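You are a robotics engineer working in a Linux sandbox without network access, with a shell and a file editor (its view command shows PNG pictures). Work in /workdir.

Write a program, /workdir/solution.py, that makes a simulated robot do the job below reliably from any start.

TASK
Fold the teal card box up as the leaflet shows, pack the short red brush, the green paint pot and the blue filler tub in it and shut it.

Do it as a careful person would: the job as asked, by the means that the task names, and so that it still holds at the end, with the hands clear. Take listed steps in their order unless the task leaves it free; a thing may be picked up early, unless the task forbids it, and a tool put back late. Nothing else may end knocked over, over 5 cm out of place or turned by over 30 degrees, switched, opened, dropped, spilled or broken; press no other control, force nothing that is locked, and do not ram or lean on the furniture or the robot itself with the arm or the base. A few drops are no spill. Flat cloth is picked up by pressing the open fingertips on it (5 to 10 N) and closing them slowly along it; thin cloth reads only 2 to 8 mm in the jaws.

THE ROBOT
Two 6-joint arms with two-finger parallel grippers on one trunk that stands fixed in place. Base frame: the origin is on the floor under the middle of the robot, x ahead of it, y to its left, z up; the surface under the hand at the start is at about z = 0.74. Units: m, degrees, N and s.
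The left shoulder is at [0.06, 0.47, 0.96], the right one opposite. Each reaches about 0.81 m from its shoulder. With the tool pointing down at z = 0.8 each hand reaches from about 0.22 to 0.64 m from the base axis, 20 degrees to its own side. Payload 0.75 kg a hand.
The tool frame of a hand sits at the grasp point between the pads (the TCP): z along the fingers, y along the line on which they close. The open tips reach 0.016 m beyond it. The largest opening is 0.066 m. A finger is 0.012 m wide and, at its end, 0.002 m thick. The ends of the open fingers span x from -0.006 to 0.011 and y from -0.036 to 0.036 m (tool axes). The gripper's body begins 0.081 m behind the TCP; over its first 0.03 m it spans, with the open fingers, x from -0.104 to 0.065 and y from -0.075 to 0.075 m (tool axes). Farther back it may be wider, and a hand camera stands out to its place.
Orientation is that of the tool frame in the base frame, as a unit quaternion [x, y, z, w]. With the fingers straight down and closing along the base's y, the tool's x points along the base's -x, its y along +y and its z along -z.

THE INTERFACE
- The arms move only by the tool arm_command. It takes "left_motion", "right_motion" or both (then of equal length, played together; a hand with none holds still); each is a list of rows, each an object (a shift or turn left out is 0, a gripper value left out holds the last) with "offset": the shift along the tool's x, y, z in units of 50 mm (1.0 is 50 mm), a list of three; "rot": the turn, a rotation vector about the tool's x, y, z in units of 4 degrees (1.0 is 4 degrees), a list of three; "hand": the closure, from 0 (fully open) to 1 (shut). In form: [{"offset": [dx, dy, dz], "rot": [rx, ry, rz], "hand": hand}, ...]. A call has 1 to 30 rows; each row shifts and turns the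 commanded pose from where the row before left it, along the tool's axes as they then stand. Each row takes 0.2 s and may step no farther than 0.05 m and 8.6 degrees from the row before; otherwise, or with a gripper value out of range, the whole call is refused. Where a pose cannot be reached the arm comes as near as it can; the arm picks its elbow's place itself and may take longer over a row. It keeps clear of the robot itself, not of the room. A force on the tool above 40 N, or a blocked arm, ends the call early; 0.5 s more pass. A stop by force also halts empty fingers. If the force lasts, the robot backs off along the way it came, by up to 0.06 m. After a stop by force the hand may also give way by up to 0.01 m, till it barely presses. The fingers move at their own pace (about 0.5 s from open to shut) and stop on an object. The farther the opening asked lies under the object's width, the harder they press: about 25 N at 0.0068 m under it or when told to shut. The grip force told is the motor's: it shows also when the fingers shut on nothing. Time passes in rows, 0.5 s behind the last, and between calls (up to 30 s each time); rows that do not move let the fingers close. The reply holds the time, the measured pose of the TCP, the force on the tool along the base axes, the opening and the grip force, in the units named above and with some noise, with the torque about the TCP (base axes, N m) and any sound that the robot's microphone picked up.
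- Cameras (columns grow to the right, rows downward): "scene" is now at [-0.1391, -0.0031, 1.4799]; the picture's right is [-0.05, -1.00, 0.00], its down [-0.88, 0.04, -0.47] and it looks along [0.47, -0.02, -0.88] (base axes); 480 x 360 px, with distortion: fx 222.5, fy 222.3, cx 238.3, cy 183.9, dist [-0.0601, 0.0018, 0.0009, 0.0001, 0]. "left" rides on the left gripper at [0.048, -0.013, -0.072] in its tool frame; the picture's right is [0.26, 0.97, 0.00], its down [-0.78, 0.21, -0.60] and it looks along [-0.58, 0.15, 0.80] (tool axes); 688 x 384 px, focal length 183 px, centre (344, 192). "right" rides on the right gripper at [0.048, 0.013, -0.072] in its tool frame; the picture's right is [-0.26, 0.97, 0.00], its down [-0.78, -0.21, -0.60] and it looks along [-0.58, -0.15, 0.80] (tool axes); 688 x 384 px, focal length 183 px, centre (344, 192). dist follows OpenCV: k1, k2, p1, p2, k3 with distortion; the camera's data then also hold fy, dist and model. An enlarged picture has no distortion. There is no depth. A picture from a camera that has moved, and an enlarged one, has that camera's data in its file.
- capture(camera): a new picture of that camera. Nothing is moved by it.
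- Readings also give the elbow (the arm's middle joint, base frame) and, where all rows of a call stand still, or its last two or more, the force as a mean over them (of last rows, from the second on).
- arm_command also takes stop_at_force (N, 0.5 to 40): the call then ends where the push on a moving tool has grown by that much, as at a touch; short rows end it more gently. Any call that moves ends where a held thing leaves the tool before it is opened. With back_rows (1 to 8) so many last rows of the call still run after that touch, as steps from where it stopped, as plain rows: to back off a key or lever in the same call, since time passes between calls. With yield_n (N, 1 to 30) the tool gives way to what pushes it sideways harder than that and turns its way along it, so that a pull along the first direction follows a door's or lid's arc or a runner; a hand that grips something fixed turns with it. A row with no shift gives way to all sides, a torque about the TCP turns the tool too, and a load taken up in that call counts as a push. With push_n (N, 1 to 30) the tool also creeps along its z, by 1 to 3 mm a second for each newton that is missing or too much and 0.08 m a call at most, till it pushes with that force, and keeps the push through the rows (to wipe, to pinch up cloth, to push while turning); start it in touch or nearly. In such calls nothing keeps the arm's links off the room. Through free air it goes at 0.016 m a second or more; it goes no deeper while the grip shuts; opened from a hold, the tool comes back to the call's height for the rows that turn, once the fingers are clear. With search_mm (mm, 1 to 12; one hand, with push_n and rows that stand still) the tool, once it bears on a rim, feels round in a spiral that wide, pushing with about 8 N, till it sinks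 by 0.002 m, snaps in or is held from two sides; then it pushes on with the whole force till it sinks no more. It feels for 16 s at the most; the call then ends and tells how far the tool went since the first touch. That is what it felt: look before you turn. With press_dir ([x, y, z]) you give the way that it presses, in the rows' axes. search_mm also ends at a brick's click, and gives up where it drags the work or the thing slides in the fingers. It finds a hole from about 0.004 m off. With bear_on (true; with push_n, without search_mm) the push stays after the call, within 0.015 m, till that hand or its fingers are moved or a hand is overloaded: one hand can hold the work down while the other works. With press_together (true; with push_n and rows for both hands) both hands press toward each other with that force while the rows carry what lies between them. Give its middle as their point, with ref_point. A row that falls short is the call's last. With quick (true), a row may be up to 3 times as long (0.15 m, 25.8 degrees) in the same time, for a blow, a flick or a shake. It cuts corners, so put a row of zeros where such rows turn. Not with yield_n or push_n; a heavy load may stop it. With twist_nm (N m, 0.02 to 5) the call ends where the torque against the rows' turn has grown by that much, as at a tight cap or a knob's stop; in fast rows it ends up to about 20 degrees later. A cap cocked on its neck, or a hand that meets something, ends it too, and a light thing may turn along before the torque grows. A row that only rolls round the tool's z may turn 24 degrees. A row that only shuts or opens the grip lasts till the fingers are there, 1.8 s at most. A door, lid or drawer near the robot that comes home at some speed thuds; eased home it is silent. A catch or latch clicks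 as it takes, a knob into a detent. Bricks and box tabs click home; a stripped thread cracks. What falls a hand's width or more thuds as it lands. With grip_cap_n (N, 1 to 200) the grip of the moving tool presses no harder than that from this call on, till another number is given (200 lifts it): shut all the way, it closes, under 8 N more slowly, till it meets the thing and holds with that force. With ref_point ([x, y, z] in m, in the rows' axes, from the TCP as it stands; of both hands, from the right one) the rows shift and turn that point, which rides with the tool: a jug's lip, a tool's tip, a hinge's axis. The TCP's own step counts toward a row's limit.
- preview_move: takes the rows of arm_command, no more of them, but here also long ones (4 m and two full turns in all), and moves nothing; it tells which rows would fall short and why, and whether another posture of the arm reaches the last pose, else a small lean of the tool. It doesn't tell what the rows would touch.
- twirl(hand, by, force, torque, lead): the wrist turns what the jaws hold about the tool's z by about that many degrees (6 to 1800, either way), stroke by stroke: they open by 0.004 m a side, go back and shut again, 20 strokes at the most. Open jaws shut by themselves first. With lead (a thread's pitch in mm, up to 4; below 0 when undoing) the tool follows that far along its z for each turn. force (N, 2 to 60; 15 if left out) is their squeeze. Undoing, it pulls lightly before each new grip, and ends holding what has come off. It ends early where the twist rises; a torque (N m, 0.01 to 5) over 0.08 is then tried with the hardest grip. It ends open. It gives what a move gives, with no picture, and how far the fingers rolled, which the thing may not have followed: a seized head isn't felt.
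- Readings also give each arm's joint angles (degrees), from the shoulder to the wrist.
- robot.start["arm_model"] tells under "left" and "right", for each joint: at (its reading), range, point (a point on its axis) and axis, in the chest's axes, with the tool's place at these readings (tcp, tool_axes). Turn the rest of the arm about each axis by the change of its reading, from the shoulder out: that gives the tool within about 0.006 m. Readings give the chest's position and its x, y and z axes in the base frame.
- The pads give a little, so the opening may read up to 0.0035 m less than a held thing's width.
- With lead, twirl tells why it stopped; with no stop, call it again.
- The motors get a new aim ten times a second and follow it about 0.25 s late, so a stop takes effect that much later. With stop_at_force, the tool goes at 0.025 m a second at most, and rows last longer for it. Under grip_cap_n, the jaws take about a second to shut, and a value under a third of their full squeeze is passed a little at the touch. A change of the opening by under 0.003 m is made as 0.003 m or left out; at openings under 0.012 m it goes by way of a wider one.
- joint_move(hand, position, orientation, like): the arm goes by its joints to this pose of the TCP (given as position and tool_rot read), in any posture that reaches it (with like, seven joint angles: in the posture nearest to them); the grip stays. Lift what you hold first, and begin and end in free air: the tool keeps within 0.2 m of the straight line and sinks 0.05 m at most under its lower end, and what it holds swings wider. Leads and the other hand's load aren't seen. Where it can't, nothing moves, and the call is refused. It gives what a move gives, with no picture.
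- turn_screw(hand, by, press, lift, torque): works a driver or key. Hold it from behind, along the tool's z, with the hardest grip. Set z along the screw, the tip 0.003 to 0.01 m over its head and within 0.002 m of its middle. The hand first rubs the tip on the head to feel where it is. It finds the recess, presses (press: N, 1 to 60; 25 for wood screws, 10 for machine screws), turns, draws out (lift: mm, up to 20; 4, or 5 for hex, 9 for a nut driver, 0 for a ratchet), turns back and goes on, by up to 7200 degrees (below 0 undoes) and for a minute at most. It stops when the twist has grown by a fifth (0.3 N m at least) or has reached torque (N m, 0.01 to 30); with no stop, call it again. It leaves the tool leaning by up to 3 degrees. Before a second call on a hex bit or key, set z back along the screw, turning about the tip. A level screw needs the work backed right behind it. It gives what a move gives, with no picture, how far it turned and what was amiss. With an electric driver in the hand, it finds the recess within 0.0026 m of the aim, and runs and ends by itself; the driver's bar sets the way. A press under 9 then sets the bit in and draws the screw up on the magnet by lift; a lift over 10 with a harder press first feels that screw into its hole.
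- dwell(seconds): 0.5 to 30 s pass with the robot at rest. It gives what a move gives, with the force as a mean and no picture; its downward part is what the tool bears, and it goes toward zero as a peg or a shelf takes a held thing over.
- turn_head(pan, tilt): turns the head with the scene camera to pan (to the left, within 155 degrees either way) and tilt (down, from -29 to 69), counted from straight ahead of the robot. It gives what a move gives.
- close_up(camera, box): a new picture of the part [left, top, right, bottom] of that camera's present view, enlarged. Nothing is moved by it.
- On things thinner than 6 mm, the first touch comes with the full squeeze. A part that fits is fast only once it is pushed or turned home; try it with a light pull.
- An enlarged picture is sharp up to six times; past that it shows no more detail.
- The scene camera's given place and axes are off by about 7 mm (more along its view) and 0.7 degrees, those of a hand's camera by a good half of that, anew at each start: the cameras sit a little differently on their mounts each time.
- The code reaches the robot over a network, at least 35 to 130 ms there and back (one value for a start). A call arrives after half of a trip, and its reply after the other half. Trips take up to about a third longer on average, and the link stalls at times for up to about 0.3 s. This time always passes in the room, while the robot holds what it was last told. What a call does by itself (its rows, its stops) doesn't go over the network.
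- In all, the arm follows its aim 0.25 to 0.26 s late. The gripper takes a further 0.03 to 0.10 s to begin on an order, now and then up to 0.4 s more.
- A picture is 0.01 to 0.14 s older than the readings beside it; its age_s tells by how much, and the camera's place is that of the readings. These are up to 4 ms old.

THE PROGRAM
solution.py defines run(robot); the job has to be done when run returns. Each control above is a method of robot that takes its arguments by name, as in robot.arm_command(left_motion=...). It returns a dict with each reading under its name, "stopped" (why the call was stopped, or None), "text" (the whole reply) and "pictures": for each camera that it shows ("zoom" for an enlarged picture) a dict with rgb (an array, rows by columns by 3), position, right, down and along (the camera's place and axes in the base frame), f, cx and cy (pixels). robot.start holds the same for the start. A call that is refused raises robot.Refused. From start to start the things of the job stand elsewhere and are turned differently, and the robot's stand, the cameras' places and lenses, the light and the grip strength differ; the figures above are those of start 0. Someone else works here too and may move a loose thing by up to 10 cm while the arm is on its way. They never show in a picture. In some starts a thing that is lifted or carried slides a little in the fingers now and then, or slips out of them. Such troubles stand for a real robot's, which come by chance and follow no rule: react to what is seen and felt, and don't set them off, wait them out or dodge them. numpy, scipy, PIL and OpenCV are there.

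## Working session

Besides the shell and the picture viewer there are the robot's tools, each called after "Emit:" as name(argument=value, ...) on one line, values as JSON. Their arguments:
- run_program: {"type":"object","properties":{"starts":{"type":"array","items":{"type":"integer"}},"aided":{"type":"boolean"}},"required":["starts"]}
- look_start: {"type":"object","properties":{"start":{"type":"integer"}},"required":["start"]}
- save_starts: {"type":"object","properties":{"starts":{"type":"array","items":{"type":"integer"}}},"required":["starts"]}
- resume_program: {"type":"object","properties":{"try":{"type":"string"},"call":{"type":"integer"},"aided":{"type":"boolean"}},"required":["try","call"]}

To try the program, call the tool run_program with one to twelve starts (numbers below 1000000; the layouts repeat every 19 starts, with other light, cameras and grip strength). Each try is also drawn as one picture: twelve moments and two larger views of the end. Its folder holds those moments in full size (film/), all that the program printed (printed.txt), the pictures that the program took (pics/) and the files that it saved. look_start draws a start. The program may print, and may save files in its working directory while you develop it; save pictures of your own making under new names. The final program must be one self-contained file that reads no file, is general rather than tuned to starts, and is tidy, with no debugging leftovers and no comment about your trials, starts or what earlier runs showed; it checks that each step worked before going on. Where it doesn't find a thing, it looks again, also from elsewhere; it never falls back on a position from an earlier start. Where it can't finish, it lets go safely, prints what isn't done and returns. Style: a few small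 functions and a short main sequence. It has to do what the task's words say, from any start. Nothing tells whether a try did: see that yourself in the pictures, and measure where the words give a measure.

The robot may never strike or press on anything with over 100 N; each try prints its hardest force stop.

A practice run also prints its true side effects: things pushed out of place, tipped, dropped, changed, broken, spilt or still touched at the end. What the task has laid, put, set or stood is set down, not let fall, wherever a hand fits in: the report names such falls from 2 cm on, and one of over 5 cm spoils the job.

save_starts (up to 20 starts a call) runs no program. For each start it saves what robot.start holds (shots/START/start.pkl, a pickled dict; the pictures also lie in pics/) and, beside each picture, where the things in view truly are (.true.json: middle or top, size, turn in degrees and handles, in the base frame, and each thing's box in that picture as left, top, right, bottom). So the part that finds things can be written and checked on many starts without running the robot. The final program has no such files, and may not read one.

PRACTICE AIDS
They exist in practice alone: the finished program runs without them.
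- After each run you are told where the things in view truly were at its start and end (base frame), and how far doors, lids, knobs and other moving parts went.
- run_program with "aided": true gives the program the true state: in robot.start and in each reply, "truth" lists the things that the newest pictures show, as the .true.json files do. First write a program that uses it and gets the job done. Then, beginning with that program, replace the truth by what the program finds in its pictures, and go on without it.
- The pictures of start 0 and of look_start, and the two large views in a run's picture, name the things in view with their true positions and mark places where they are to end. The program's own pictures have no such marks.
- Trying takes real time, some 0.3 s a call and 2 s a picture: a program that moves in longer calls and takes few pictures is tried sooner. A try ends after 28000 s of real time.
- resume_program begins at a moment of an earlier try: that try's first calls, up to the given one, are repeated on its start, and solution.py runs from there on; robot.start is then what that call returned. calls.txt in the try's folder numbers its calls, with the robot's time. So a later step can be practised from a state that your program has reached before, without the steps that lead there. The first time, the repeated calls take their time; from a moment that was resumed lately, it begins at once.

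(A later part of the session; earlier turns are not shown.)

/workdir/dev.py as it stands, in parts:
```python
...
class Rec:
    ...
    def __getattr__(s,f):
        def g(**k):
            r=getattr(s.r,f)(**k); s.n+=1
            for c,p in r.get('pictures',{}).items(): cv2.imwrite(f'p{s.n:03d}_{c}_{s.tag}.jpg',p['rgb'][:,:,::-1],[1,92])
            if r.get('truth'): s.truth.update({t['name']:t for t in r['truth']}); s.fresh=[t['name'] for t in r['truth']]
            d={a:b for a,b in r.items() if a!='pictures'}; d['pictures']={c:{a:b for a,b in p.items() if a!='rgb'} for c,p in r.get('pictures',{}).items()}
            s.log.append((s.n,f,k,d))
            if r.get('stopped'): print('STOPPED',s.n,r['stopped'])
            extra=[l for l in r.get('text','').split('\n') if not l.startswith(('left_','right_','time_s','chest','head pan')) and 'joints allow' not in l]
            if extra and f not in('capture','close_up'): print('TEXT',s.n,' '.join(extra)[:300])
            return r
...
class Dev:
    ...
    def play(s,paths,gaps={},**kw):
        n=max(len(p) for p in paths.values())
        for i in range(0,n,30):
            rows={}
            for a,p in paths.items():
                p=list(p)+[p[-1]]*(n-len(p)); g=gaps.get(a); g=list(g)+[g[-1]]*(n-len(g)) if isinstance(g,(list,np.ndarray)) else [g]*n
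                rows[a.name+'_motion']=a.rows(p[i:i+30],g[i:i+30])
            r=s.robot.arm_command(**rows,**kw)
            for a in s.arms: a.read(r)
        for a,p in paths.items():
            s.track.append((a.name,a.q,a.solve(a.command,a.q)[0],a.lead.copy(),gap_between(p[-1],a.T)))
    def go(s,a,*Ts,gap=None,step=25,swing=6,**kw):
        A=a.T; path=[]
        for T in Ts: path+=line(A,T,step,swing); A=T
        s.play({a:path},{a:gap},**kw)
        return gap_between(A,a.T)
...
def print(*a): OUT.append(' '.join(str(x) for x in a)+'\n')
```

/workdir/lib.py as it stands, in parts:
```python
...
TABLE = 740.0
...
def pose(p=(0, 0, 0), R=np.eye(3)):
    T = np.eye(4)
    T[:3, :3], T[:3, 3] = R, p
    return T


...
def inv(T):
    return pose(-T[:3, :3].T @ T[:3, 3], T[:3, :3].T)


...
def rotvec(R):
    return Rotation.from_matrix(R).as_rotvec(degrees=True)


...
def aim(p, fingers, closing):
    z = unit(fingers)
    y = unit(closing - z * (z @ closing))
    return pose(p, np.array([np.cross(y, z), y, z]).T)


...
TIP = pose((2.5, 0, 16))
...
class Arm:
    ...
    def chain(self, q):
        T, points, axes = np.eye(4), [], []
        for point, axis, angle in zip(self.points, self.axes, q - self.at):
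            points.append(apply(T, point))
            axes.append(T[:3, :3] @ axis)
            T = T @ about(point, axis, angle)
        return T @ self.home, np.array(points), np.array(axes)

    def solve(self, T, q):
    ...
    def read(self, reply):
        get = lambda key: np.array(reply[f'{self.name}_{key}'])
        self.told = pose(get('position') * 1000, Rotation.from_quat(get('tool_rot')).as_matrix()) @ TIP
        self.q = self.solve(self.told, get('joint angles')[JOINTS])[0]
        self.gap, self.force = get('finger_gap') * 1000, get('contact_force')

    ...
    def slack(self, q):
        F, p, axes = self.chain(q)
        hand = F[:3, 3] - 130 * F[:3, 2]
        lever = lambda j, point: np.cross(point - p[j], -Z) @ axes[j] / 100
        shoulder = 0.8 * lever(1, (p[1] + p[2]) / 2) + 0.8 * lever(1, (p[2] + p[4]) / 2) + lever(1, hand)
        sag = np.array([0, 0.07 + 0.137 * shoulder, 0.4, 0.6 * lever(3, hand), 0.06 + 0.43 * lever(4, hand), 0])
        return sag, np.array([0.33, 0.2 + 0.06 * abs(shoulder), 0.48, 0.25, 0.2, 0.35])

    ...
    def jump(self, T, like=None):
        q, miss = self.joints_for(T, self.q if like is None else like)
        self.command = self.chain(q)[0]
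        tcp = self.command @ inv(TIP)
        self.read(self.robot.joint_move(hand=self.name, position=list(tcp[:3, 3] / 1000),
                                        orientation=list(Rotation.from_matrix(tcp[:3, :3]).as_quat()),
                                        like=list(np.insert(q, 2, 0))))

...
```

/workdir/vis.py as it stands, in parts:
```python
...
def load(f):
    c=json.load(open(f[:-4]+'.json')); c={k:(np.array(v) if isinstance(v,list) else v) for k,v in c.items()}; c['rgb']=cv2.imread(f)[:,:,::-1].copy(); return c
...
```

```bash
cd /workdir; ./o | tail -n +13
```

```text
[0, 0, 8] [-1.   0.4 -0.7  0.2 -0.2  0.4] z 7.3 [ 0.8 -0.6  2.4] dq [-3.  2.  3. -0. -3. -2.]
[0, 0, 4] [ 2.1  1.7  1.5  0.2 -0.4  0.2] z 5.5 [-5.  -0.7  3.5] dq [ 1.  1.  7.  3.  2. -5.]
[0, 0, 2] [ 1.1 -0.3  1.   0.1 -0.3  0. ] z 3.0 [0.  1.1 3.2] dq [ 2.  1. -1.  2.  2. -4.]
[0, 0, 0] [-0.7 -0.7  0.1 -0.2  0.3 -0.1] z 0.1 [-1.9 -2.2  2.9] dq [-2.  3.  0. -0.  7. -2.]
[0, 0, -2] [-0.6 -0.6  1.7 -0.   0.3  0.1] z -0.3 [-0.5 -2.2 11.1] dq [-5. -0. -2. -0.  9. -2.]
[0, 0, -4] [-0.5 -0.8  3.5 -0.2 -0.3  0. ] z -0.5 [ 0.  -2.  20.5] dq [-3. -6.  2. -3.  6.  2.]
[0, 0, -8] [-0.4 -0.8  7.5 -0.3  0.2  0.1] z -0.5 [-17.1  -8.2  32.2] dq [ -0. -12.   8.  -7.  20.   6.]
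STOPPED 34 stopped in row 2 (right hand): the force on the tool passed its limit at 44 N (the readings are from after the stop); the commanded pose is now the measured one
TEXT 34 stops so far: 1, the hardest at 44 N stopped in row 2 (right hand): the force on the tool passed its limit at 44 N (the readings are from after the stop); the commanded pose is now the measured one
[0, 0, -12] [-0.2 -0.8 11.6 -0.3  0.3  0.4] z -0.4 [-9.5 -4.2 17.8] dq [  0. -20.   8.  -6.  30.   3.]
TEXT 35 stops so far: 1, the hardest at 44 N
[0, 0, -16] [-0.4 -0.7 15.6 -0.2  0.1 -0.1] z -0.4 [-2.1 -1.1 18.8] dq [ -0. -29.   7.  -5.  34.   5.]
TEXT 36 stops so far: 1, the hardest at 44 N
[0, 0, -20] [-0.1 -0.8 19.4 -0.3 -0.   0. ] z -0.6 [-12.   -6.   32.9] dq [ -0. -37.  11.  -9.  40.  10.]
STOPPED 37 stopped in row 3 (right hand): the force on the tool passed its limit at 40 N (the readings are from after the stop); the commanded pose is now the measured one
TEXT 37 stops so far: 2, the hardest at 44 N stopped in row 3 (right hand): the force on the tool passed its limit at 40 N (the readings are from after the stop); the commanded pose is now the measured one
[4, 0, -20] [-4.4 -0.8 19.8 -0.2  0.3  0. ] z -0.2 [ 0.5 -0.7  2.6] dq [  5. -40.  17.  -4.  40.   6.]
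TEXT 38 stops so far: 2, the hardest at 44 N
[8, 0, -20] [-8.4 -1.1 19.9 -0.3  0.8 -0.1] z -0.1 [-8.8 -2.4  7.4] dq [  7. -42.  22.  -3.  42.   8.]
TEXT 39 stops so far: 2, the hardest at 44 N
[-4, 0, -20] [-4.1 -1.3 19.9 -0.3  0.1 -0.3] z -0.1 [ 8.8  0.9 -1. ] dq [ -1. -42.   9.  -8.  39.   7.]
TEXT 40 stops so far: 2, the hardest at 44 N
[0, 4, -20] [-6.3  0.4 21.1 -0.1  0.3  0.3] z 1.1 [-6.  -2.3  2.4] dq [  2. -45.  21.  -2.  41.   5.]
TEXT 41 stops so far: 2, the hardest at 44 N
[0, 8, -20] [-6.3 -0.6 21.2  0.   0.2  0.4] z 1.2 [-4.1 -2.   3.5] dq [ -1. -45.  23.   2.  38.  -6.]
TEXT 42 stops so far: 2, the hardest at 44 N
[0, -4, -20] [-1.8  1.1 20.5 -0.  -0.3  0.3] z 0.5 [2.7 2.8 0.7] dq [  7. -41.  16.  -0.  38.   7.]
TEXT 43 stops so far: 2, the hardest at 44 N
[0, 0, -20] [-3.6  1.3 20.5  0.1 -0.2 -0.1] z 0.5 [-0.6 -1.   0.5] dq [  1. -43.  19.  -2.  37.   2.]
TEXT 44 stops so far: 2, the hardest at 44 N
[0, 0, -10] [-7.3 -1.2 15.7 -0.3  0.9  0.2] z 5.7 [ 1.4  2.2 -6.2] dq [  6. -33.  18.  -2.  38.   3.]
TEXT 45 stops so far: 2, the hardest at 44 N
[0, 0, -4] [-7.9 -1.7 14.9 -0.3  1.   0.2] z 10.9 [ 0.6  0.5 -7.3] dq [  5. -31.  18.   0.  38.   2.]
TEXT 46 stops so far: 2, the hardest at 44 N
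[0, 0, 0] [-7.6 -1.6 15.5 -0.3  1.   0.1] z 15.5 [ 0.2  1.4 -6.3] dq [  5. -32.  17.   2.  40.  -0.]
TEXT 47 stops so far: 2, the hardest at 44 N
[0, 0, 4] [-7.5 -1.9 15.6 -0.4  1.   0.1] z 19.6 [ 1.   1.  -6.5] dq [  5. -32.  16.   2.  40.   3.]
TEXT 48 stops so far: 2, the hardest at 44 N
TEXT 49 stops so far: 2, the hardest at 44 N
[-10.7  -1.   17.   -0.3   0.8   0.1]
right view 171 [ 0.   0.9  0.   0.  -0.4 -0.1] [-0.   0.5  0.1 -0.  -0.3 -0.1]
TEXT 51 stops so far: 2, the hardest at 44 N
[-9.2 -0.4 17.8 -0.5  0.7  0.5]
TEXT 52 stops so far: 2, the hardest at 44 N
[-9.1 -0.6 16.9 -0.3  0.6  0.5] [-10.9 -11.9   3.4]
[53] down box [324. -50. 741.] -160.0 0 
TEXT 55 stops so far: 2, the hardest at 44 N
[-6.1  1.4 15.2  0.2  0.3  0.5] [ 9.1 11.9  1.4] 58.5
[56] pinch box [324. -50. 742.] -160.0 0 
TEXT 58 stops so far: 2, the hardest at 44 N
[-9.6 -0.2 15.5 -0.2  0.9  0. ] [10.  12.9 -5.1] 58.7
[59] lift5 box [324. -51. 742.] -160.0 0 
TEXT 61 stops so far: 2, the hardest at 44 N
[62] wait box [324. -51. 742.] -160.0 0 
TEXT 63 stops so far: 2, the hardest at 44 N
[-10.2   0.1  16.2  -0.4   0.8   0.4] [ 8.6 11.  -5. ] 55.599999999999994
[64] lift12 box [324. -51. 742.] -160.0 0 
TEXT 66 stops so far: 2, the hardest at 44 N
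[-10.    0.3  16.1  -0.1   0.9   0.4] [ 7.3 10.  -4.3] 52.699999999999996
[67] lift20 box [324. -51. 742.] -160.0 0 
TEXT 69 stops so far: 2, the hardest at 44 N
[-11.8  -1.2  14.6  -0.3   1.2   0.2] [2.7 2.  2.3] 49.7
[70] lift28 box [324. -51. 742.] -160.0 0 
TEXT 72 stops so far: 2, the hardest at 44 N
[-10.2  -0.6  17.4  -0.2   0.7   0. ] [-6.7 -7.8  2.8] 41.8
[73] g42 box [324. -51. 742.] -160.0 0 
TEXT 75 stops so far: 2, the hardest at 44 N
[-9.5 -0.5 16.8 -0.1  0.9 -0.1] [ -6.8 -10.3   2.4] 27.7
[76] g28 box [324. -51. 742.] -160.0 0 
TEXT 77 stops so far: 2, the hardest at 44 N
[-10.3  -1.6  18.2  -0.3   0.7   0.3] [ -9.3 -10.2   2.4] 14.8
[78] g15 box [324. -51. 742.] -160.0 0 
TEXT 79 stops so far: 2, the hardest at 44 N
[-9.5 -2.5  7.9 -0.8  1.   0.3]
TEXT 80 stops so far: 2, the hardest at 44 N
[-8.9 -2.8  8.3 -0.9  0.9  0.5] [ 0.4  1.5 -2.7] 0.0
TEXT 81 stops so far: 2, the hardest at 44 N
[-8.3 -1.6  8.1 -0.6  0.7  0.3] [ 6.1  8.9 -3. ] 0.0
[82] top90 box [324. -51. 742.] -160.0 0 
TEXT 83 stops so far: 2, the hardest at 44 N
[-8.3 -1.9  8.3 -0.7  0.7  0.3] [ 4.4  7.3 -2.6] 65.5
[84] free box [324. -51. 742.] -160.0 0 
TEXT 85 stops so far: 2, the hardest at 44 N
[-8.3 -2.   8.5 -0.7  0.7  0.3]
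TEXT 86 stops so far: 2, the hardest at 44 N
[-9.4 -3.7  8.9 -1.   1.1  0.5] [-4.5 -3.7 -1.8] 0.0
TEXT 87 stops so far: 2, the hardest at 44 N
[-10.1   0.4  16.9  -0.3   1.1   0.3] [ 7.1 10.  -4.8] 0.0
[88] top110 box [324. -51. 742.] -160.0 0 
TEXT 89 stops so far: 2, the hardest at 44 N
[-9.1 -1.6 16.3 -0.2  0.7 -0. ] [ -8.5 -10.3   1.4] 65.9
[90] free box [324. -51. 742.] -160.0 0 
TEXT 91 stops so far: 2, the hardest at 44 N
[-6.8 -1.3 16.7 -0.4  0.4  0.1]
TEXT 92 stops so far: 2, the hardest at 44 N
[-6.2 -0.1 16.8 -0.1  0.2  0.1] [-6.2 -6.9  2.3] 0.0
TEXT 93 stops so far: 2, the hardest at 44 N
[-9.4 -1.  15.8 -0.5  1.1  0. ] [1.5 1.1 3.2] 0.0
[94] top130 box [324. -51. 742.] -160.0 0 
TEXT 95 stops so far: 2, the hardest at 44 N
[-8.2 -1.3 17.5 -0.3  0.7  0.1] [ -8.5 -10.8   1.4] 65.9
[96] free box [324. -51. 742.] -160.0 0 
Traceback (most recent call last):
  File "solution.py", line 357, in run
    try: experiment(d)
         ~~~~~~~~~~^^^
  File "solution.py", line 396, in experiment
    d.go(R,pose([0,0,80])@grip(90)); d.snap('up',P,35)
    ~~~~^^^^^^^^^^^^^^^^^^^^^^^^^^^
  File "solution.py", line 336, in go
    s.play({a:path},{a:gap},**kw)
    ~~~~~~^^^^^^^^^^^^^^^^^^^^^^^
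  File "solution.py", line 329, in play
    r=s.robot.arm_command(**rows,**kw)
  File "solution.py", line 305, in g
    r=getattr(s.r,f)(**k); s.n+=1
Refused: row 1 steps farther than a row can; nothing moved
```

```bash
cd /workdir; cat > an7.py <<'E'
import pickle,sys,glob,numpy as np
from lib import *
np.set_printoptions(precision=2,suppress=True,linewidth=200)
rows=[]
for run in sorted(glob.glob('runs/008*')):
  tr=pickle.load(open(run+'/track.pkl','rb')); st,log=pickle.load(open(run+'/log.pkl','rb'))
  rs=[l[3] for l in log if l[1] in('arm_command','dwell')]
  class Rb: start=st
  for h in('left','right'):
    A=Arm(Rb,h); t=[x for x in tr if x[0]==h]
    if len(t)!=len(rs): print(len(t),len(rs)); continue
    for i,((_,q,qc,lead,e),r) in enumerate(zip(t,rs)):
        if i%6 in(0,4): continue
        F,p,a=A.chain(q); tcp=(F@inv(TIP))[:3,3]; J=np.vstack([np.cross(a,tcp-p).T/1000,a.T])
        sag,play=A.slack(q)
        rows.append((J,q-qc,sag,np.r_[r[h+'_contact_force'],r[h+'_moment']]))
print(len(rows))
for name,fn in (('pinvP',lambda J:np.linalg.pinv(J[:3].T)),('inv3',lambda J:np.c_[np.linalg.inv(J[:3,:3].T),np.zeros((3,3))]),('full',lambda J:np.linalg.inv(J.T)[:3]),
                *[(f'w{w}',lambda J,w=w:np.linalg.solve(J@J.T+np.diag([0,0,0,1,1,1])*w,J)[:3]) for w in (.01,.1,1,10)]):
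    A=np.vstack([np.c_[fn(J)*e,fn(J)*s] for J,e,s,W in rows]); b=np.concatenate([W[:3] for J,e,s,W in rows])
    x=np.linalg.lstsq(A,b,rcond=None)[0]; print(name,x[:6]*57.3,x[6:]*57.3,np.std(A@x-b),np.std(b))
E
python3 an7.py
```

```text
384
pinvP [   69.86   119.86   294.18    32.13   163.41 73343.17] [  -0.    -99.16 -285.3   196.86 -411.07    0.  ] 3.0482260262779883 5.38551691957402
inv3 [ 45.96 107.33 128.8    0.     0.     0.  ] [   0.    -78.35 -111.41    0.      0.      0.  ] 3.1321926329263596 5.38551691957402
full [ 48.57 130.68  88.2   -3.24 -66.73  -6.9 ] [   0.   -103.77  -76.27   -5.15   30.97    0.  ] 2.3980788311091734 5.38551691957402
w0.01 [ 49.65 133.43  92.77  -3.63 -64.21  -7.23] [  -0.   -105.85  -78.89   -3.23   38.43    0.  ] 2.3744083361132162 5.38551691957402
w0.1 [ 51.45 143.34 120.67 -14.63 -31.48  -8.07] [  -0.   -111.57 -100.78   43.41   54.87    0.  ] 2.405372923653216 5.38551691957402
w1 [ 60.62 133.11 220.82  -9.18 124.51 -25.55] [   0.   -107.47 -234.63  195.9  -192.12    0.  ] 2.7826546824345355 5.38551691957402
w10 [  69.32  120.27  284.35   26.99  160.58 -125.04] [   0.    -99.54 -282.58  197.82 -383.25    0.  ] 3.0123819942294072 5.38551691957402
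```

```bash
cd /workdir; python3 - <<'E'
s=open('dev.py').read()
s=s.replace("and 'joints allow' not in l]","and 'joints allow' not in l and 'stops so far' not in l]")
s=s.replace("""            for a in s.arms: a.read(r)
""","""            for a in s.arms:
                a.read(r)
                if r['stopped']: a.command=a.told
""")
open('dev.py','w').write(s)
E
cat > exp/e7.py <<'E'
def experiment(d):
    L,R=d.L,d.R; rec=[]
    L.jump(aim([300,420,950],-Z,Y))
    for T in (aim([440,-250,TABLE],-Z,Y),aim([380,-100,TABLE],[.2,.6,-1],X),aim([400,-200,TABLE],[.5,-.2,-1],Y)):
        d.go(R,pose([0,0,100])@T,gap=0); d.go(R,pose([0,0,20])@T)
        for z in range(16,-25,-2):
            d.play({R:[pose([0,0,z])@T]*2})
            if R.force[2]>17: break
        q0=R.solve(R.command,R.q)[0]
        def raw(q):
            c=R.chain(q)[0]; st=inv(R.command@inv(TIP))@c@inv(TIP); R.command=c
            r=d.robot.arm_command(right_motion=[{'offset':list(st[:3,3]/50),'rot':list(rotvec(st[:3,:3])/4)},{},{},{}]); R.read(r)
            if r['stopped']: R.command=R.told
            F,p,a=R.chain(R.q); J=np.vstack([np.cross(a,(F@inv(TIP))[:3,3]-p).T/1000,a.T])
            rec.append((R.q,q,J,np.r_[r['right_contact_force'],r['right_moment']],R.told))
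        for j,amp in enumerate((1.6,.6,.6,2,1.2)):
            for s in (.5,1,0,-.5,-1,0): raw(q0+np.eye(6)[j]*amp*s)
        d.go(R,pose([0,0,100])@T)
    pickle.dump(rec,open('k.pkl','wb'))
E
./mk e7
```

```text
(no output)
```

Emit:
run_program(starts=[17])

```text
start 17: the program ran to its end; ended at 126 s after 100 calls; force stops 0; side effects: kit box is still touched; kit box back is still touched; picture: runs/010_start17/film.png
truly, at the start (base frame, m): teal card box middle [0.345, -0.006, 0.741], turned 164.0 degrees; short red brush middle [0.398, 0.197, 0.749], turned -150.0 degrees; teal card box inside top [0.345, -0.008, 0.743], turned 164.0 degrees; green paint pot middle [0.378, 0.315, 0.757], turned 104.0 degrees; blue filler tub middle [0.299, 0.372, 0.754], turned -104.0 degrees; leaflet middle [0.592, 0.241, 0.873], turned -86.0 degrees; teal card box inner wall middle [0.389, 0.149, 0.741], turned to -0.0 degrees (shut 90.0, open 0.0); teal card box wall top middle [0.382, 0.124, 0.741], turned to -0.0 degrees (shut 90.0, open 0.0); teal card box right front ear middle [0.27, 0.131, 0.741], turned to 0.0 degrees (shut 90.0, open 0.0); teal card box right side middle [0.24, 0.023, 0.741], turned to 0.0 degrees (shut 90.0, open 0.0); teal card box front wall middle [0.375, 0.099, 0.741], turned to -0.0 degrees (shut 90.0, open 0.0); teal card box right back ear middle [0.211, -0.081, 0.741], turned to 0.0 degrees (shut 90.0, open 0.0); teal card box back wall middle [0.316, -0.111, 0.741], turned to -0.0 degrees (shut 90.0, open 0.0); teal card box left side middle [0.451, -0.036, 0.741], turned to 0.0 degrees (shut 90.0, open 0.0); teal card box left back ear middle [0.421, -0.14, 0.741], turned to 0.0 degrees (shut 90.0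, open 0.0); teal card box right lid wing middle [0.192, -0.188, 0.741], turned to 0.0 degrees (shut 90.0, open 0.0)
truly, at the end (base frame, m): teal card box middle [0.345, -0.001, 0.741], turned 165.0 degrees; short red brush middle [0.396, 0.202, 0.749], turned -154.0 degrees; teal card box inside top [0.345, -0.003, 0.743], turned 165.0 degrees; green paint pot middle [0.378, 0.315, 0.757], turned 104.0 degrees; blue filler tub middle [0.299, 0.372, 0.754], turned -104.0 degrees; teal card box left back ear middle [0.423, -0.133, 0.742], turned to 0.3 degrees (shut 90.0, open 0.0); teal card box back wall middle [0.318, -0.107, 0.741], turned to 0.1 degrees (shut 90.0, open 0.0); teal card box left side middle [0.451, -0.028, 0.742], turned to 0.2 degrees (shut 90.0, open 0.0); teal card box left lid wing middle [0.387, -0.235, 0.742], turned to 0.0 degrees (shut 90.0, open 0.0); teal card box lid middle [0.292, -0.207, 0.742], turned to -0.1 degrees (shut 90.0, open 0.0); teal card box right back ear middle [0.213, -0.079, 0.742], turned to 0.0 degrees (shut 90.0, open 0.0); teal card box right side middle [0.24, 0.026, 0.742], turned to -0.0 degrees (shut 90.0, open 0.0); teal card box left front ear middle [0.479, 0.08, 0.742], turned to -0.0 degrees (shut 90.0, open 0.0); teal card box right lid wing middle [0.195, -0.185, 0.742], turned to -0.0 degrees (shut 90.0, open 0.0); teal card box front wall middle [0.373, 0.105, 0.742], turned to -0.0 degrees (shut 90.0, open 0.0); teal card box lid flap middle [0.267, -0.304, 0.742], turned to -0.0 degrees (shut 90.0, open 0.0)
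truly, parts that move: teal card box inner wall turns from 90 (shut) to 0 (open) degrees: -0 at the start, -0 to -0 on the way, -0 at the end; teal card box wall top turns from 90 (shut) to 0 (open) degrees: -0 at the start, -0 to -0 on the way, -0 at the end; teal card box right front ear turns from 90 (shut) to 0 (open) degrees: 0 at the start, 0 to 0 on the way, 0 at the end; teal card box right side turns from 90 (shut) to 0 (open) degrees: 0 at the start, 0 to 0 on the way, -0 at the end; teal card box front wall turns from 90 (shut) to 0 (open) degrees: -0 at the start, -0 to -0 on the way, -0 at the end; teal card box right back ear turns from 90 (shut) to 0 (open) degrees: 0 at the start, 0 to 0 on the way, 0 at the end; teal card box back wall turns from 90 (shut) to 0 (open) degrees: -0 at the start, -0 to 0.2 on the way, 0.1 at the end; teal card box left side turns from 90 (shut) to 0 (open) degrees: 0 at the start, 0 to 0.2 on the way, 0.2 at the end
```

```bash
cd /workdir; ./o; python3 -c "
import pickle,glob,numpy as np
np.set_printoptions(precision=1,suppress=True,linewidth=200)
r=pickle.load(open(sorted(glob.glob('runs/*/k.pkl'))[-1],'rb'))
for i,(q,qc,J,W,T) in enumerate(r[:30]): print(i//6,((q-qc)*10).round(0),J.T@W,W,T[:3,3]-r[0][4][:3,3])
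for k in range(3):
  E=np.array([x[0]-x[1] for x in r[k*30:k*30+30]]); t=np.array([x[2].T@x[3] for x in r[k*30:k*30+30]])
  print([ (round(np.polyfit(E[:,j],t[:,j],1)[0]*57.3),round(np.corrcoef(E[:,j],t[:,j])[0,1],2).item()) for j in range(6)])
"
```

```text
Traceback (most recent call last):
  File "solution.py", line 359, in run
    try: experiment(d)
         ~~~~~~~~~~^^^
  File "solution.py", line 384, in experiment
    d.go(R,pose([0,0,100])@T)
    ~~~~^^^^^^^^^^^^^^^^^^^^^
  File "solution.py", line 338, in go
    s.play({a:path},{a:gap},**kw)
    ~~~~~~^^^^^^^^^^^^^^^^^^^^^^^
  File "solution.py", line 329, in play
    r=s.robot.arm_command(**rows,**kw)
  File "solution.py", line 305, in g
    r=getattr(s.r,f)(**k); s.n+=1
Refused: row 1 steps farther than a row can; nothing moved
Traceback (most recent call last):
  File "<string>", line 4, in <module>
    r=pickle.load(open(sorted(glob.glob('runs/*/k.pkl'))[-1],'rb'))
                       ~~~~~~~~~~~~~~~~~~~~~~~~~~~~~~~~~^^^^
IndexError: list index out of range
```

```bash
cd /workdir && ls && cat lib.py
```

```text
__pycache__
an1.py
an2.py
an3.py
an4.py
an5.py
an6.py
an7.py
dev.py
exp
geo.py
kin.py
lib.py
mk
mont.py
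o
pics
rect.py
runs
shots
solution.py
start0
truth.py
v
vis.py
import cv2
import numpy as np
from scipy.ndimage import map_coordinates
from scipy.optimize import least_squares
from scipy.spatial.transform import Rotation

# ---------------------------------------------------------------- geometry (mm, degrees)

TABLE = 740.0
X, Y, Z = np.eye(3)


def unit(v):
    return np.asarray(v, float) / np.linalg.norm(v, axis=-1, keepdims=True)


def turn(axis, degrees):
    return Rotation.from_rotvec(np.asarray(axis, float) * np.radians(degrees)).as_matrix()


def pose(p=(0, 0, 0), R=np.eye(3)):
    T = np.eye(4)
    T[:3, :3], T[:3, 3] = R, p
    return T


def about(point, axis, degrees):
    R = turn(axis, degrees)
    return pose(point - R @ np.asarray(point, float), R)


def inv(T):
    return pose(-T[:3, :3].T @ T[:3, 3], T[:3, :3].T)


def apply(T, P):
    return np.asarray(P, float) @ T[:3, :3].T + T[:3, 3]


def nudge(x):
    return pose(x[:3], turn(x[3:6], 1))


def rotvec(R):
    return Rotation.from_matrix(R).as_rotvec(degrees=True)


def gap_between(A, B):
    return np.r_[B[:3, 3] - A[:3, 3], rotvec(B[:3, :3] @ A[:3, :3].T)]


def orthonormal(R):
    U, _, V = np.linalg.svd(R)
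    return U @ V


def between(A, B, t):
    d = gap_between(A, B) * t
    return pose(A[:3, 3] + d[:3], turn(d[3:], 1) @ A[:3, :3])


def aim(p, fingers, closing):
    z = unit(fingers)
    y = unit(closing - z * (z @ closing))
    return pose(p, np.array([np.cross(y, z), y, z]).T)


# ---------------------------------------------------------------- pictures

class Picture:
    def __init__(self, data):
        self.rgb = data['rgb'].astype(np.float32)
        self.T = pose(np.array(data['position']) * 1000,
                      orthonormal(np.array([data['right'], data['down'], data['along']]).T))
        self.f = np.array([data['f'], data.get('fy', data['f'])])
        self.c = np.array([data['cx'], data['cy']]) - 0.5
        self.k = data.get('dist', [0, 0])
        self.smooth = cv2.GaussianBlur(self.rgb, (0, 0), 0.8)
        self.teal = self.smooth[..., 1:].mean(-1) - self.smooth[..., 0]

    def pixel(self, P, T=None):
        P = apply(inv(self.T if T is None else T), P)
        x = P[..., :2] / np.maximum(P[..., 2:], 1)
        r = np.minimum((x ** 2).sum(-1, keepdims=True), 3)
        return x * (1 + self.k[0] * r + self.k[1] * r * r) * self.f + self.c

    def inside(self, p, margin=4):
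        h, w = self.teal.shape
        return (p[..., 0] > margin) & (p[..., 0] < w - 1 - margin) & (p[..., 1] > margin) & (p[..., 1] < h - 1 - margin)


def sample(image, p):
    return map_coordinates(image, [p[..., 1], p[..., 0]], order=1, mode='nearest')


CARD = 2.8
HALF_OUTLINE = [
    [(0, 183.5), (29.5, 183.5), (31, 186.5), (63.5, 186.5), (65, 183.5), (81.3, 183.5), (84, 133)],
    [(89.5, 144), (120, 144), (130, 124), (130, 85), (131.7, 85), (131.7, -84.5), (130, -84.5), (130, -117),
     (120, -136), (89.5, -136)],
    [(82.2, -138), (95, -143.5), (105, -156), (118.6, -179), (118.6, -274), (82.2, -288), (82.2, -295), (77, -295),
     (65.2, -331.5), (0, -331.5)],
    [(30, 79), (65.5, 79)], [(65.5, 83.3), (30, 83.3)]]


def blank_outline():
    points, normals = [], []
    for side in (1, -1):
        for line in HALF_OUTLINE:
            line = np.array(line, float) * [side, 1]
            for a, b in zip(line[:-1], line[1:]):
                t = unit(b - a)
                for s in np.arange(3, np.linalg.norm(b - a) - 2.9, 3):
                    points.append([*(a + t * s), CARD])
                    normals.append([-side * t[1], side * t[0], 0])
    return np.array(points), np.array(normals)


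def teal_edges(pic, T, P, N, reach):
    p = pic.pixel(P, T)
    t = unit(pic.pixel(P + np.cross(N, Z), T) - p + 1e-9)
    n = np.stack([-t[:, 1], t[:, 0]], 1)
    n *= np.sign(((pic.pixel(P + N, T) - p) * n).sum(1))[:, None]
    s = np.arange(-reach - 2, reach + 2.1, 0.5)
    profile = sample(pic.teal, p[:, None] + s[:, None] * n[:, None])
    drop = (profile[:, :-4] - profile[:, 4:]) * (profile[:, :-4] > 20)
    i, k = np.arange(len(P)), drop.argmax(1).clip(1, len(s) - 6)
    a, b, c = drop[i, k - 1], drop[i, k], drop[i, k + 1]
    off = s[k + 2] + 0.25 * (a - c) / np.minimum(a - 2 * b + c, -1e-6)
    ok = pic.inside(p) & (apply(inv(T), P)[:, 2] > 30) & (b > 12) & (abs(off) < reach + 0.5)
    if reach > 5:
        ok &= sample(pic.teal, p + (off + 5)[:, None] * n) < 3
    return ok, p + off[:, None] * n, n


def locate_camera(pic, T, reaches=(30, 20, 12, 8, 5, 3, 2, 2)):
    """Pose of the camera over the flat blank and its information matrix, from a first guess T."""
    P, N = blank_outline()
    for reach in reaches:
        ok, found, n = teal_edges(pic, T, P, N, reach)
        if ok.sum() < 30:
            return None
        for _ in range(4):
            def miss(x):
                return ((pic.pixel(P[ok], T @ nudge(x)) - found[ok]) * n[ok]).sum(1)
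            r = miss(np.zeros(6))
            J = np.stack([(miss(e * 0.01) - r) / 0.01 for e in np.eye(6)], 1)
            w = 1 / (1 + (r / (reach / 5 + 0.1)) ** 2)
            A = J.T @ (J * w[:, None])
            T = T @ nudge(-np.linalg.solve(A + np.eye(6) * reach * 0.01, J.T @ (w * r)))
    return (T, A, (abs(r) < 1).sum()) if (abs(r) < 1).mean() > 0.75 else None


# ---------------------------------------------------------------- arms

TIP = pose((2.5, 0, 16))
JOINTS = [0, 1, 3, 4, 5, 6]


class Arm:
    def __init__(self, robot, name):
        self.robot, self.name = robot, name
        model, chest = robot.start['arm_model'][name], np.array(robot.start['chest position'])
        self.at, self.range = np.array(model['at'])[JOINTS], np.array(model['range'])[JOINTS]
        self.points, self.axes = (np.array(model['point'])[JOINTS] + chest) * 1000, unit(model['axis'][:2] + model['axis'][3:])
        self.home = pose((model['tcp'] + chest) * 1000, orthonormal(np.array(model['tool_axes']).T)) @ TIP
        self.error = np.zeros(12)
        self.views = []
        self.read(robot.start)
        self.command, self.lead = self.told, np.zeros(6)
        self.mount = inv(self.told) @ Picture(robot.start['pictures'][name]).T

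    def chain(self, q):
        T, points, axes = np.eye(4), [], []
        for point, axis, angle in zip(self.points, self.axes, q - self.at):
            points.append(apply(T, point))
            axes.append(T[:3, :3] @ axis)
            T = T @ about(point, axis, angle)
        return T @ self.home, np.array(points), np.array(axes)

    def solve(self, T, q):
        for _ in range(40):
            F, points, axes = self.chain(q)
            e = gap_between(F, T) * [1, 1, 1, 3, 3, 3]
            if np.linalg.norm(e) < 0.02:
                break
            J = np.vstack([np.cross(axes, F[:3, 3] - points).T * np.pi / 180, 3 * axes.T])
            step = np.linalg.solve(J.T @ J + 1e-3 * np.eye(6), J.T @ e)
            q = np.clip(q + step / max(1, abs(step).max() / 20), *self.range.T)
        return q, np.linalg.norm(e)

    def base(self, error):
        return about(np.array([350.0, 0, TABLE]), np.r_[error[9:11], 0], 1) @ pose(error[6:9])

    def true_pose(self, q, error=None):
        error = self.error if error is None else error
        return self.base(error) @ self.chain(q + error[:6])[0]

    def joints_for(self, T, q):
        q, miss = self.solve(inv(self.base(self.error)) @ T, q + self.error[:6])
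        return q - self.error[:6], miss

    def read(self, reply):
        get = lambda key: np.array(reply[f'{self.name}_{key}'])
        self.told = pose(get('position') * 1000, Rotation.from_quat(get('tool_rot')).as_matrix()) @ TIP
        self.q = self.solve(self.told, get('joint angles')[JOINTS])[0]
        self.gap, self.force = get('finger_gap') * 1000, get('contact_force')

    @property
    def T(self):
        return self.true_pose(self.q)

    def slack(self, q):
        F, p, axes = self.chain(q)
        hand = F[:3, 3] - 130 * F[:3, 2]
        lever = lambda j, point: np.cross(point - p[j], -Z) @ axes[j] / 100
        shoulder = 0.8 * lever(1, (p[1] + p[2]) / 2) + 0.8 * lever(1, (p[2] + p[4]) / 2) + lever(1, hand)
        sag = np.array([0, 0.07 + 0.137 * shoulder, 0.4, 0.6 * lever(3, hand), 0.06 + 0.43 * lever(4, hand), 0])
        return sag, np.array([0.33, 0.2 + 0.06 * abs(shoulder), 0.48, 0.25, 0.2, 0.35])

    def rows(self, path, gaps):
        rows, q = [], self.q
        for T, gap in zip(path, gaps):
            before, (q, miss) = q, self.joints_for(T, q)
            if miss > 1:
                raise RuntimeError(f'the {self.name} hand cannot reach {T[:3, 3].round()} {q.round()}')
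            self.lead = np.clip(self.lead + (q - before) * 12, -1, 1)
            sag, play = self.slack(q)
            command = self.chain(np.clip(q - sag + play * self.lead, *self.range.T))[0]
            step = inv(self.command @ inv(TIP)) @ command @ inv(TIP)
            row = {'offset': list(step[:3, 3] / 50), 'rot': list(rotvec(step[:3, :3]) / 4)}
            if gap is not None:
                row['hand'] = float(np.clip(1 - gap / 66, 0, 1))
            rows.append(row)
            self.command = command
        return rows

    def jump(self, T, like=None):
        q, miss = self.joints_for(T, self.q if like is None else like)
        self.command = self.chain(q)[0]
        tcp = self.command @ inv(TIP)
        self.read(self.robot.joint_move(hand=self.name, position=list(tcp[:3, 3] / 1000),
                                        orientation=list(Rotation.from_matrix(tcp[:3, :3]).as_quat()),
                                        like=list(np.insert(q, 2, 0))))

    def picture(self):
        return Picture(self.robot.capture(camera=self.name)['pictures'][self.name])

    def find_mount(self):
        pic = Picture(self.robot.close_up(camera=self.name, box=[244, 110, 444, 222])['pictures']['zoom'])
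        mask = (pic.teal < 0.55 * np.median(pic.teal[:, 280:400])) & (pic.smooth[..., 1] < 0.85 * np.median(pic.smooth[:, 280:400, 1]))
        mask = cv2.morphologyEx(mask.astype(np.uint8), cv2.MORPH_OPEN, np.ones((3, 3)))
        labels = cv2.connectedComponents(mask)[1]
        corners = np.array([[5, -self.gap / 2, 0], [-5, -self.gap / 2, 0], [5, self.gap / 2, 0], [-5, self.gap / 2, 0]])
        found = []
        for sign in (-1, 1):
            root = pic.pixel(np.array([0, sign * (self.gap / 2 + 2), -14]), self.mount).round().astype(int)
            patch = labels[max(root[1] - 30, 0):root[1] + 30, max(root[0] - 30, 0):root[0] + 30]
            points = np.argwhere(labels == np.bincount(patch[patch > 0]).argmax())[:, ::-1]
            near = (sign > 0) == (self.name == 'right')
            for way in ([1, -0.7] if near else [0.5, -0.8]), ([1, 0.28] if near else [1, -0.15]):
                reach = points @ unit([-sign * way[0], way[1]])
                found.append(points[reach > reach.max() - 0.7].mean(0))
        fit = least_squares(lambda x: (pic.pixel(corners, pose(x) @ self.mount) - found).ravel(), np.zeros(3), loss='soft_l1')
        self.mount = pose(fit.x) @ self.mount
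        print(self.name, 'mount', fit.x.round(1), fit.fun.round(1))

    def calibrate(self, blank):
        pic = self.picture()
        fit = locate_camera(pic, inv(blank) @ self.T @ self.mount)
        if fit is None:
            return False
        camera, info = blank @ fit[0], fit[1]
        spread = np.linalg.inv(info) * 6 + np.diag([0.4, 0.4, 0.4, 0.15, 0.15, 0.15]) ** 2
        self.views.append((self.q, camera, np.linalg.cholesky(np.linalg.inv(spread)).T))
        before = gap_between(self.T, camera @ inv(self.mount))
        self.refit()
        print(self.name, 'view', fit[2], before.round(1), gap_between(self.T, camera @ inv(self.mount)).round(1))
        return True

    def refit(self):
        prior = np.array([1.5, 1, 1, 2.5, 2.5, 2.5, 10, 10, 10, 0.5, 0.5, 1])

        def miss(error):
            out = [error / prior]
            for q, camera, weight in self.views:
                D = inv(self.true_pose(q, error) @ self.mount) @ camera
                out.append(weight @ np.r_[D[:3, 3], rotvec(D[:3, :3])])
            return np.concatenate(out)
        self.error = least_squares(miss, self.error, loss='soft_l1', f_scale=2).x


def line(A, B, step=25, swing=6):
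    d = gap_between(A, B)
    n = int(max(np.linalg.norm(d[:3]) / step, np.linalg.norm(d[3:]) / swing)) + 1
    return [between(A, B, (i + 1) / n) for i in range(n)]
```

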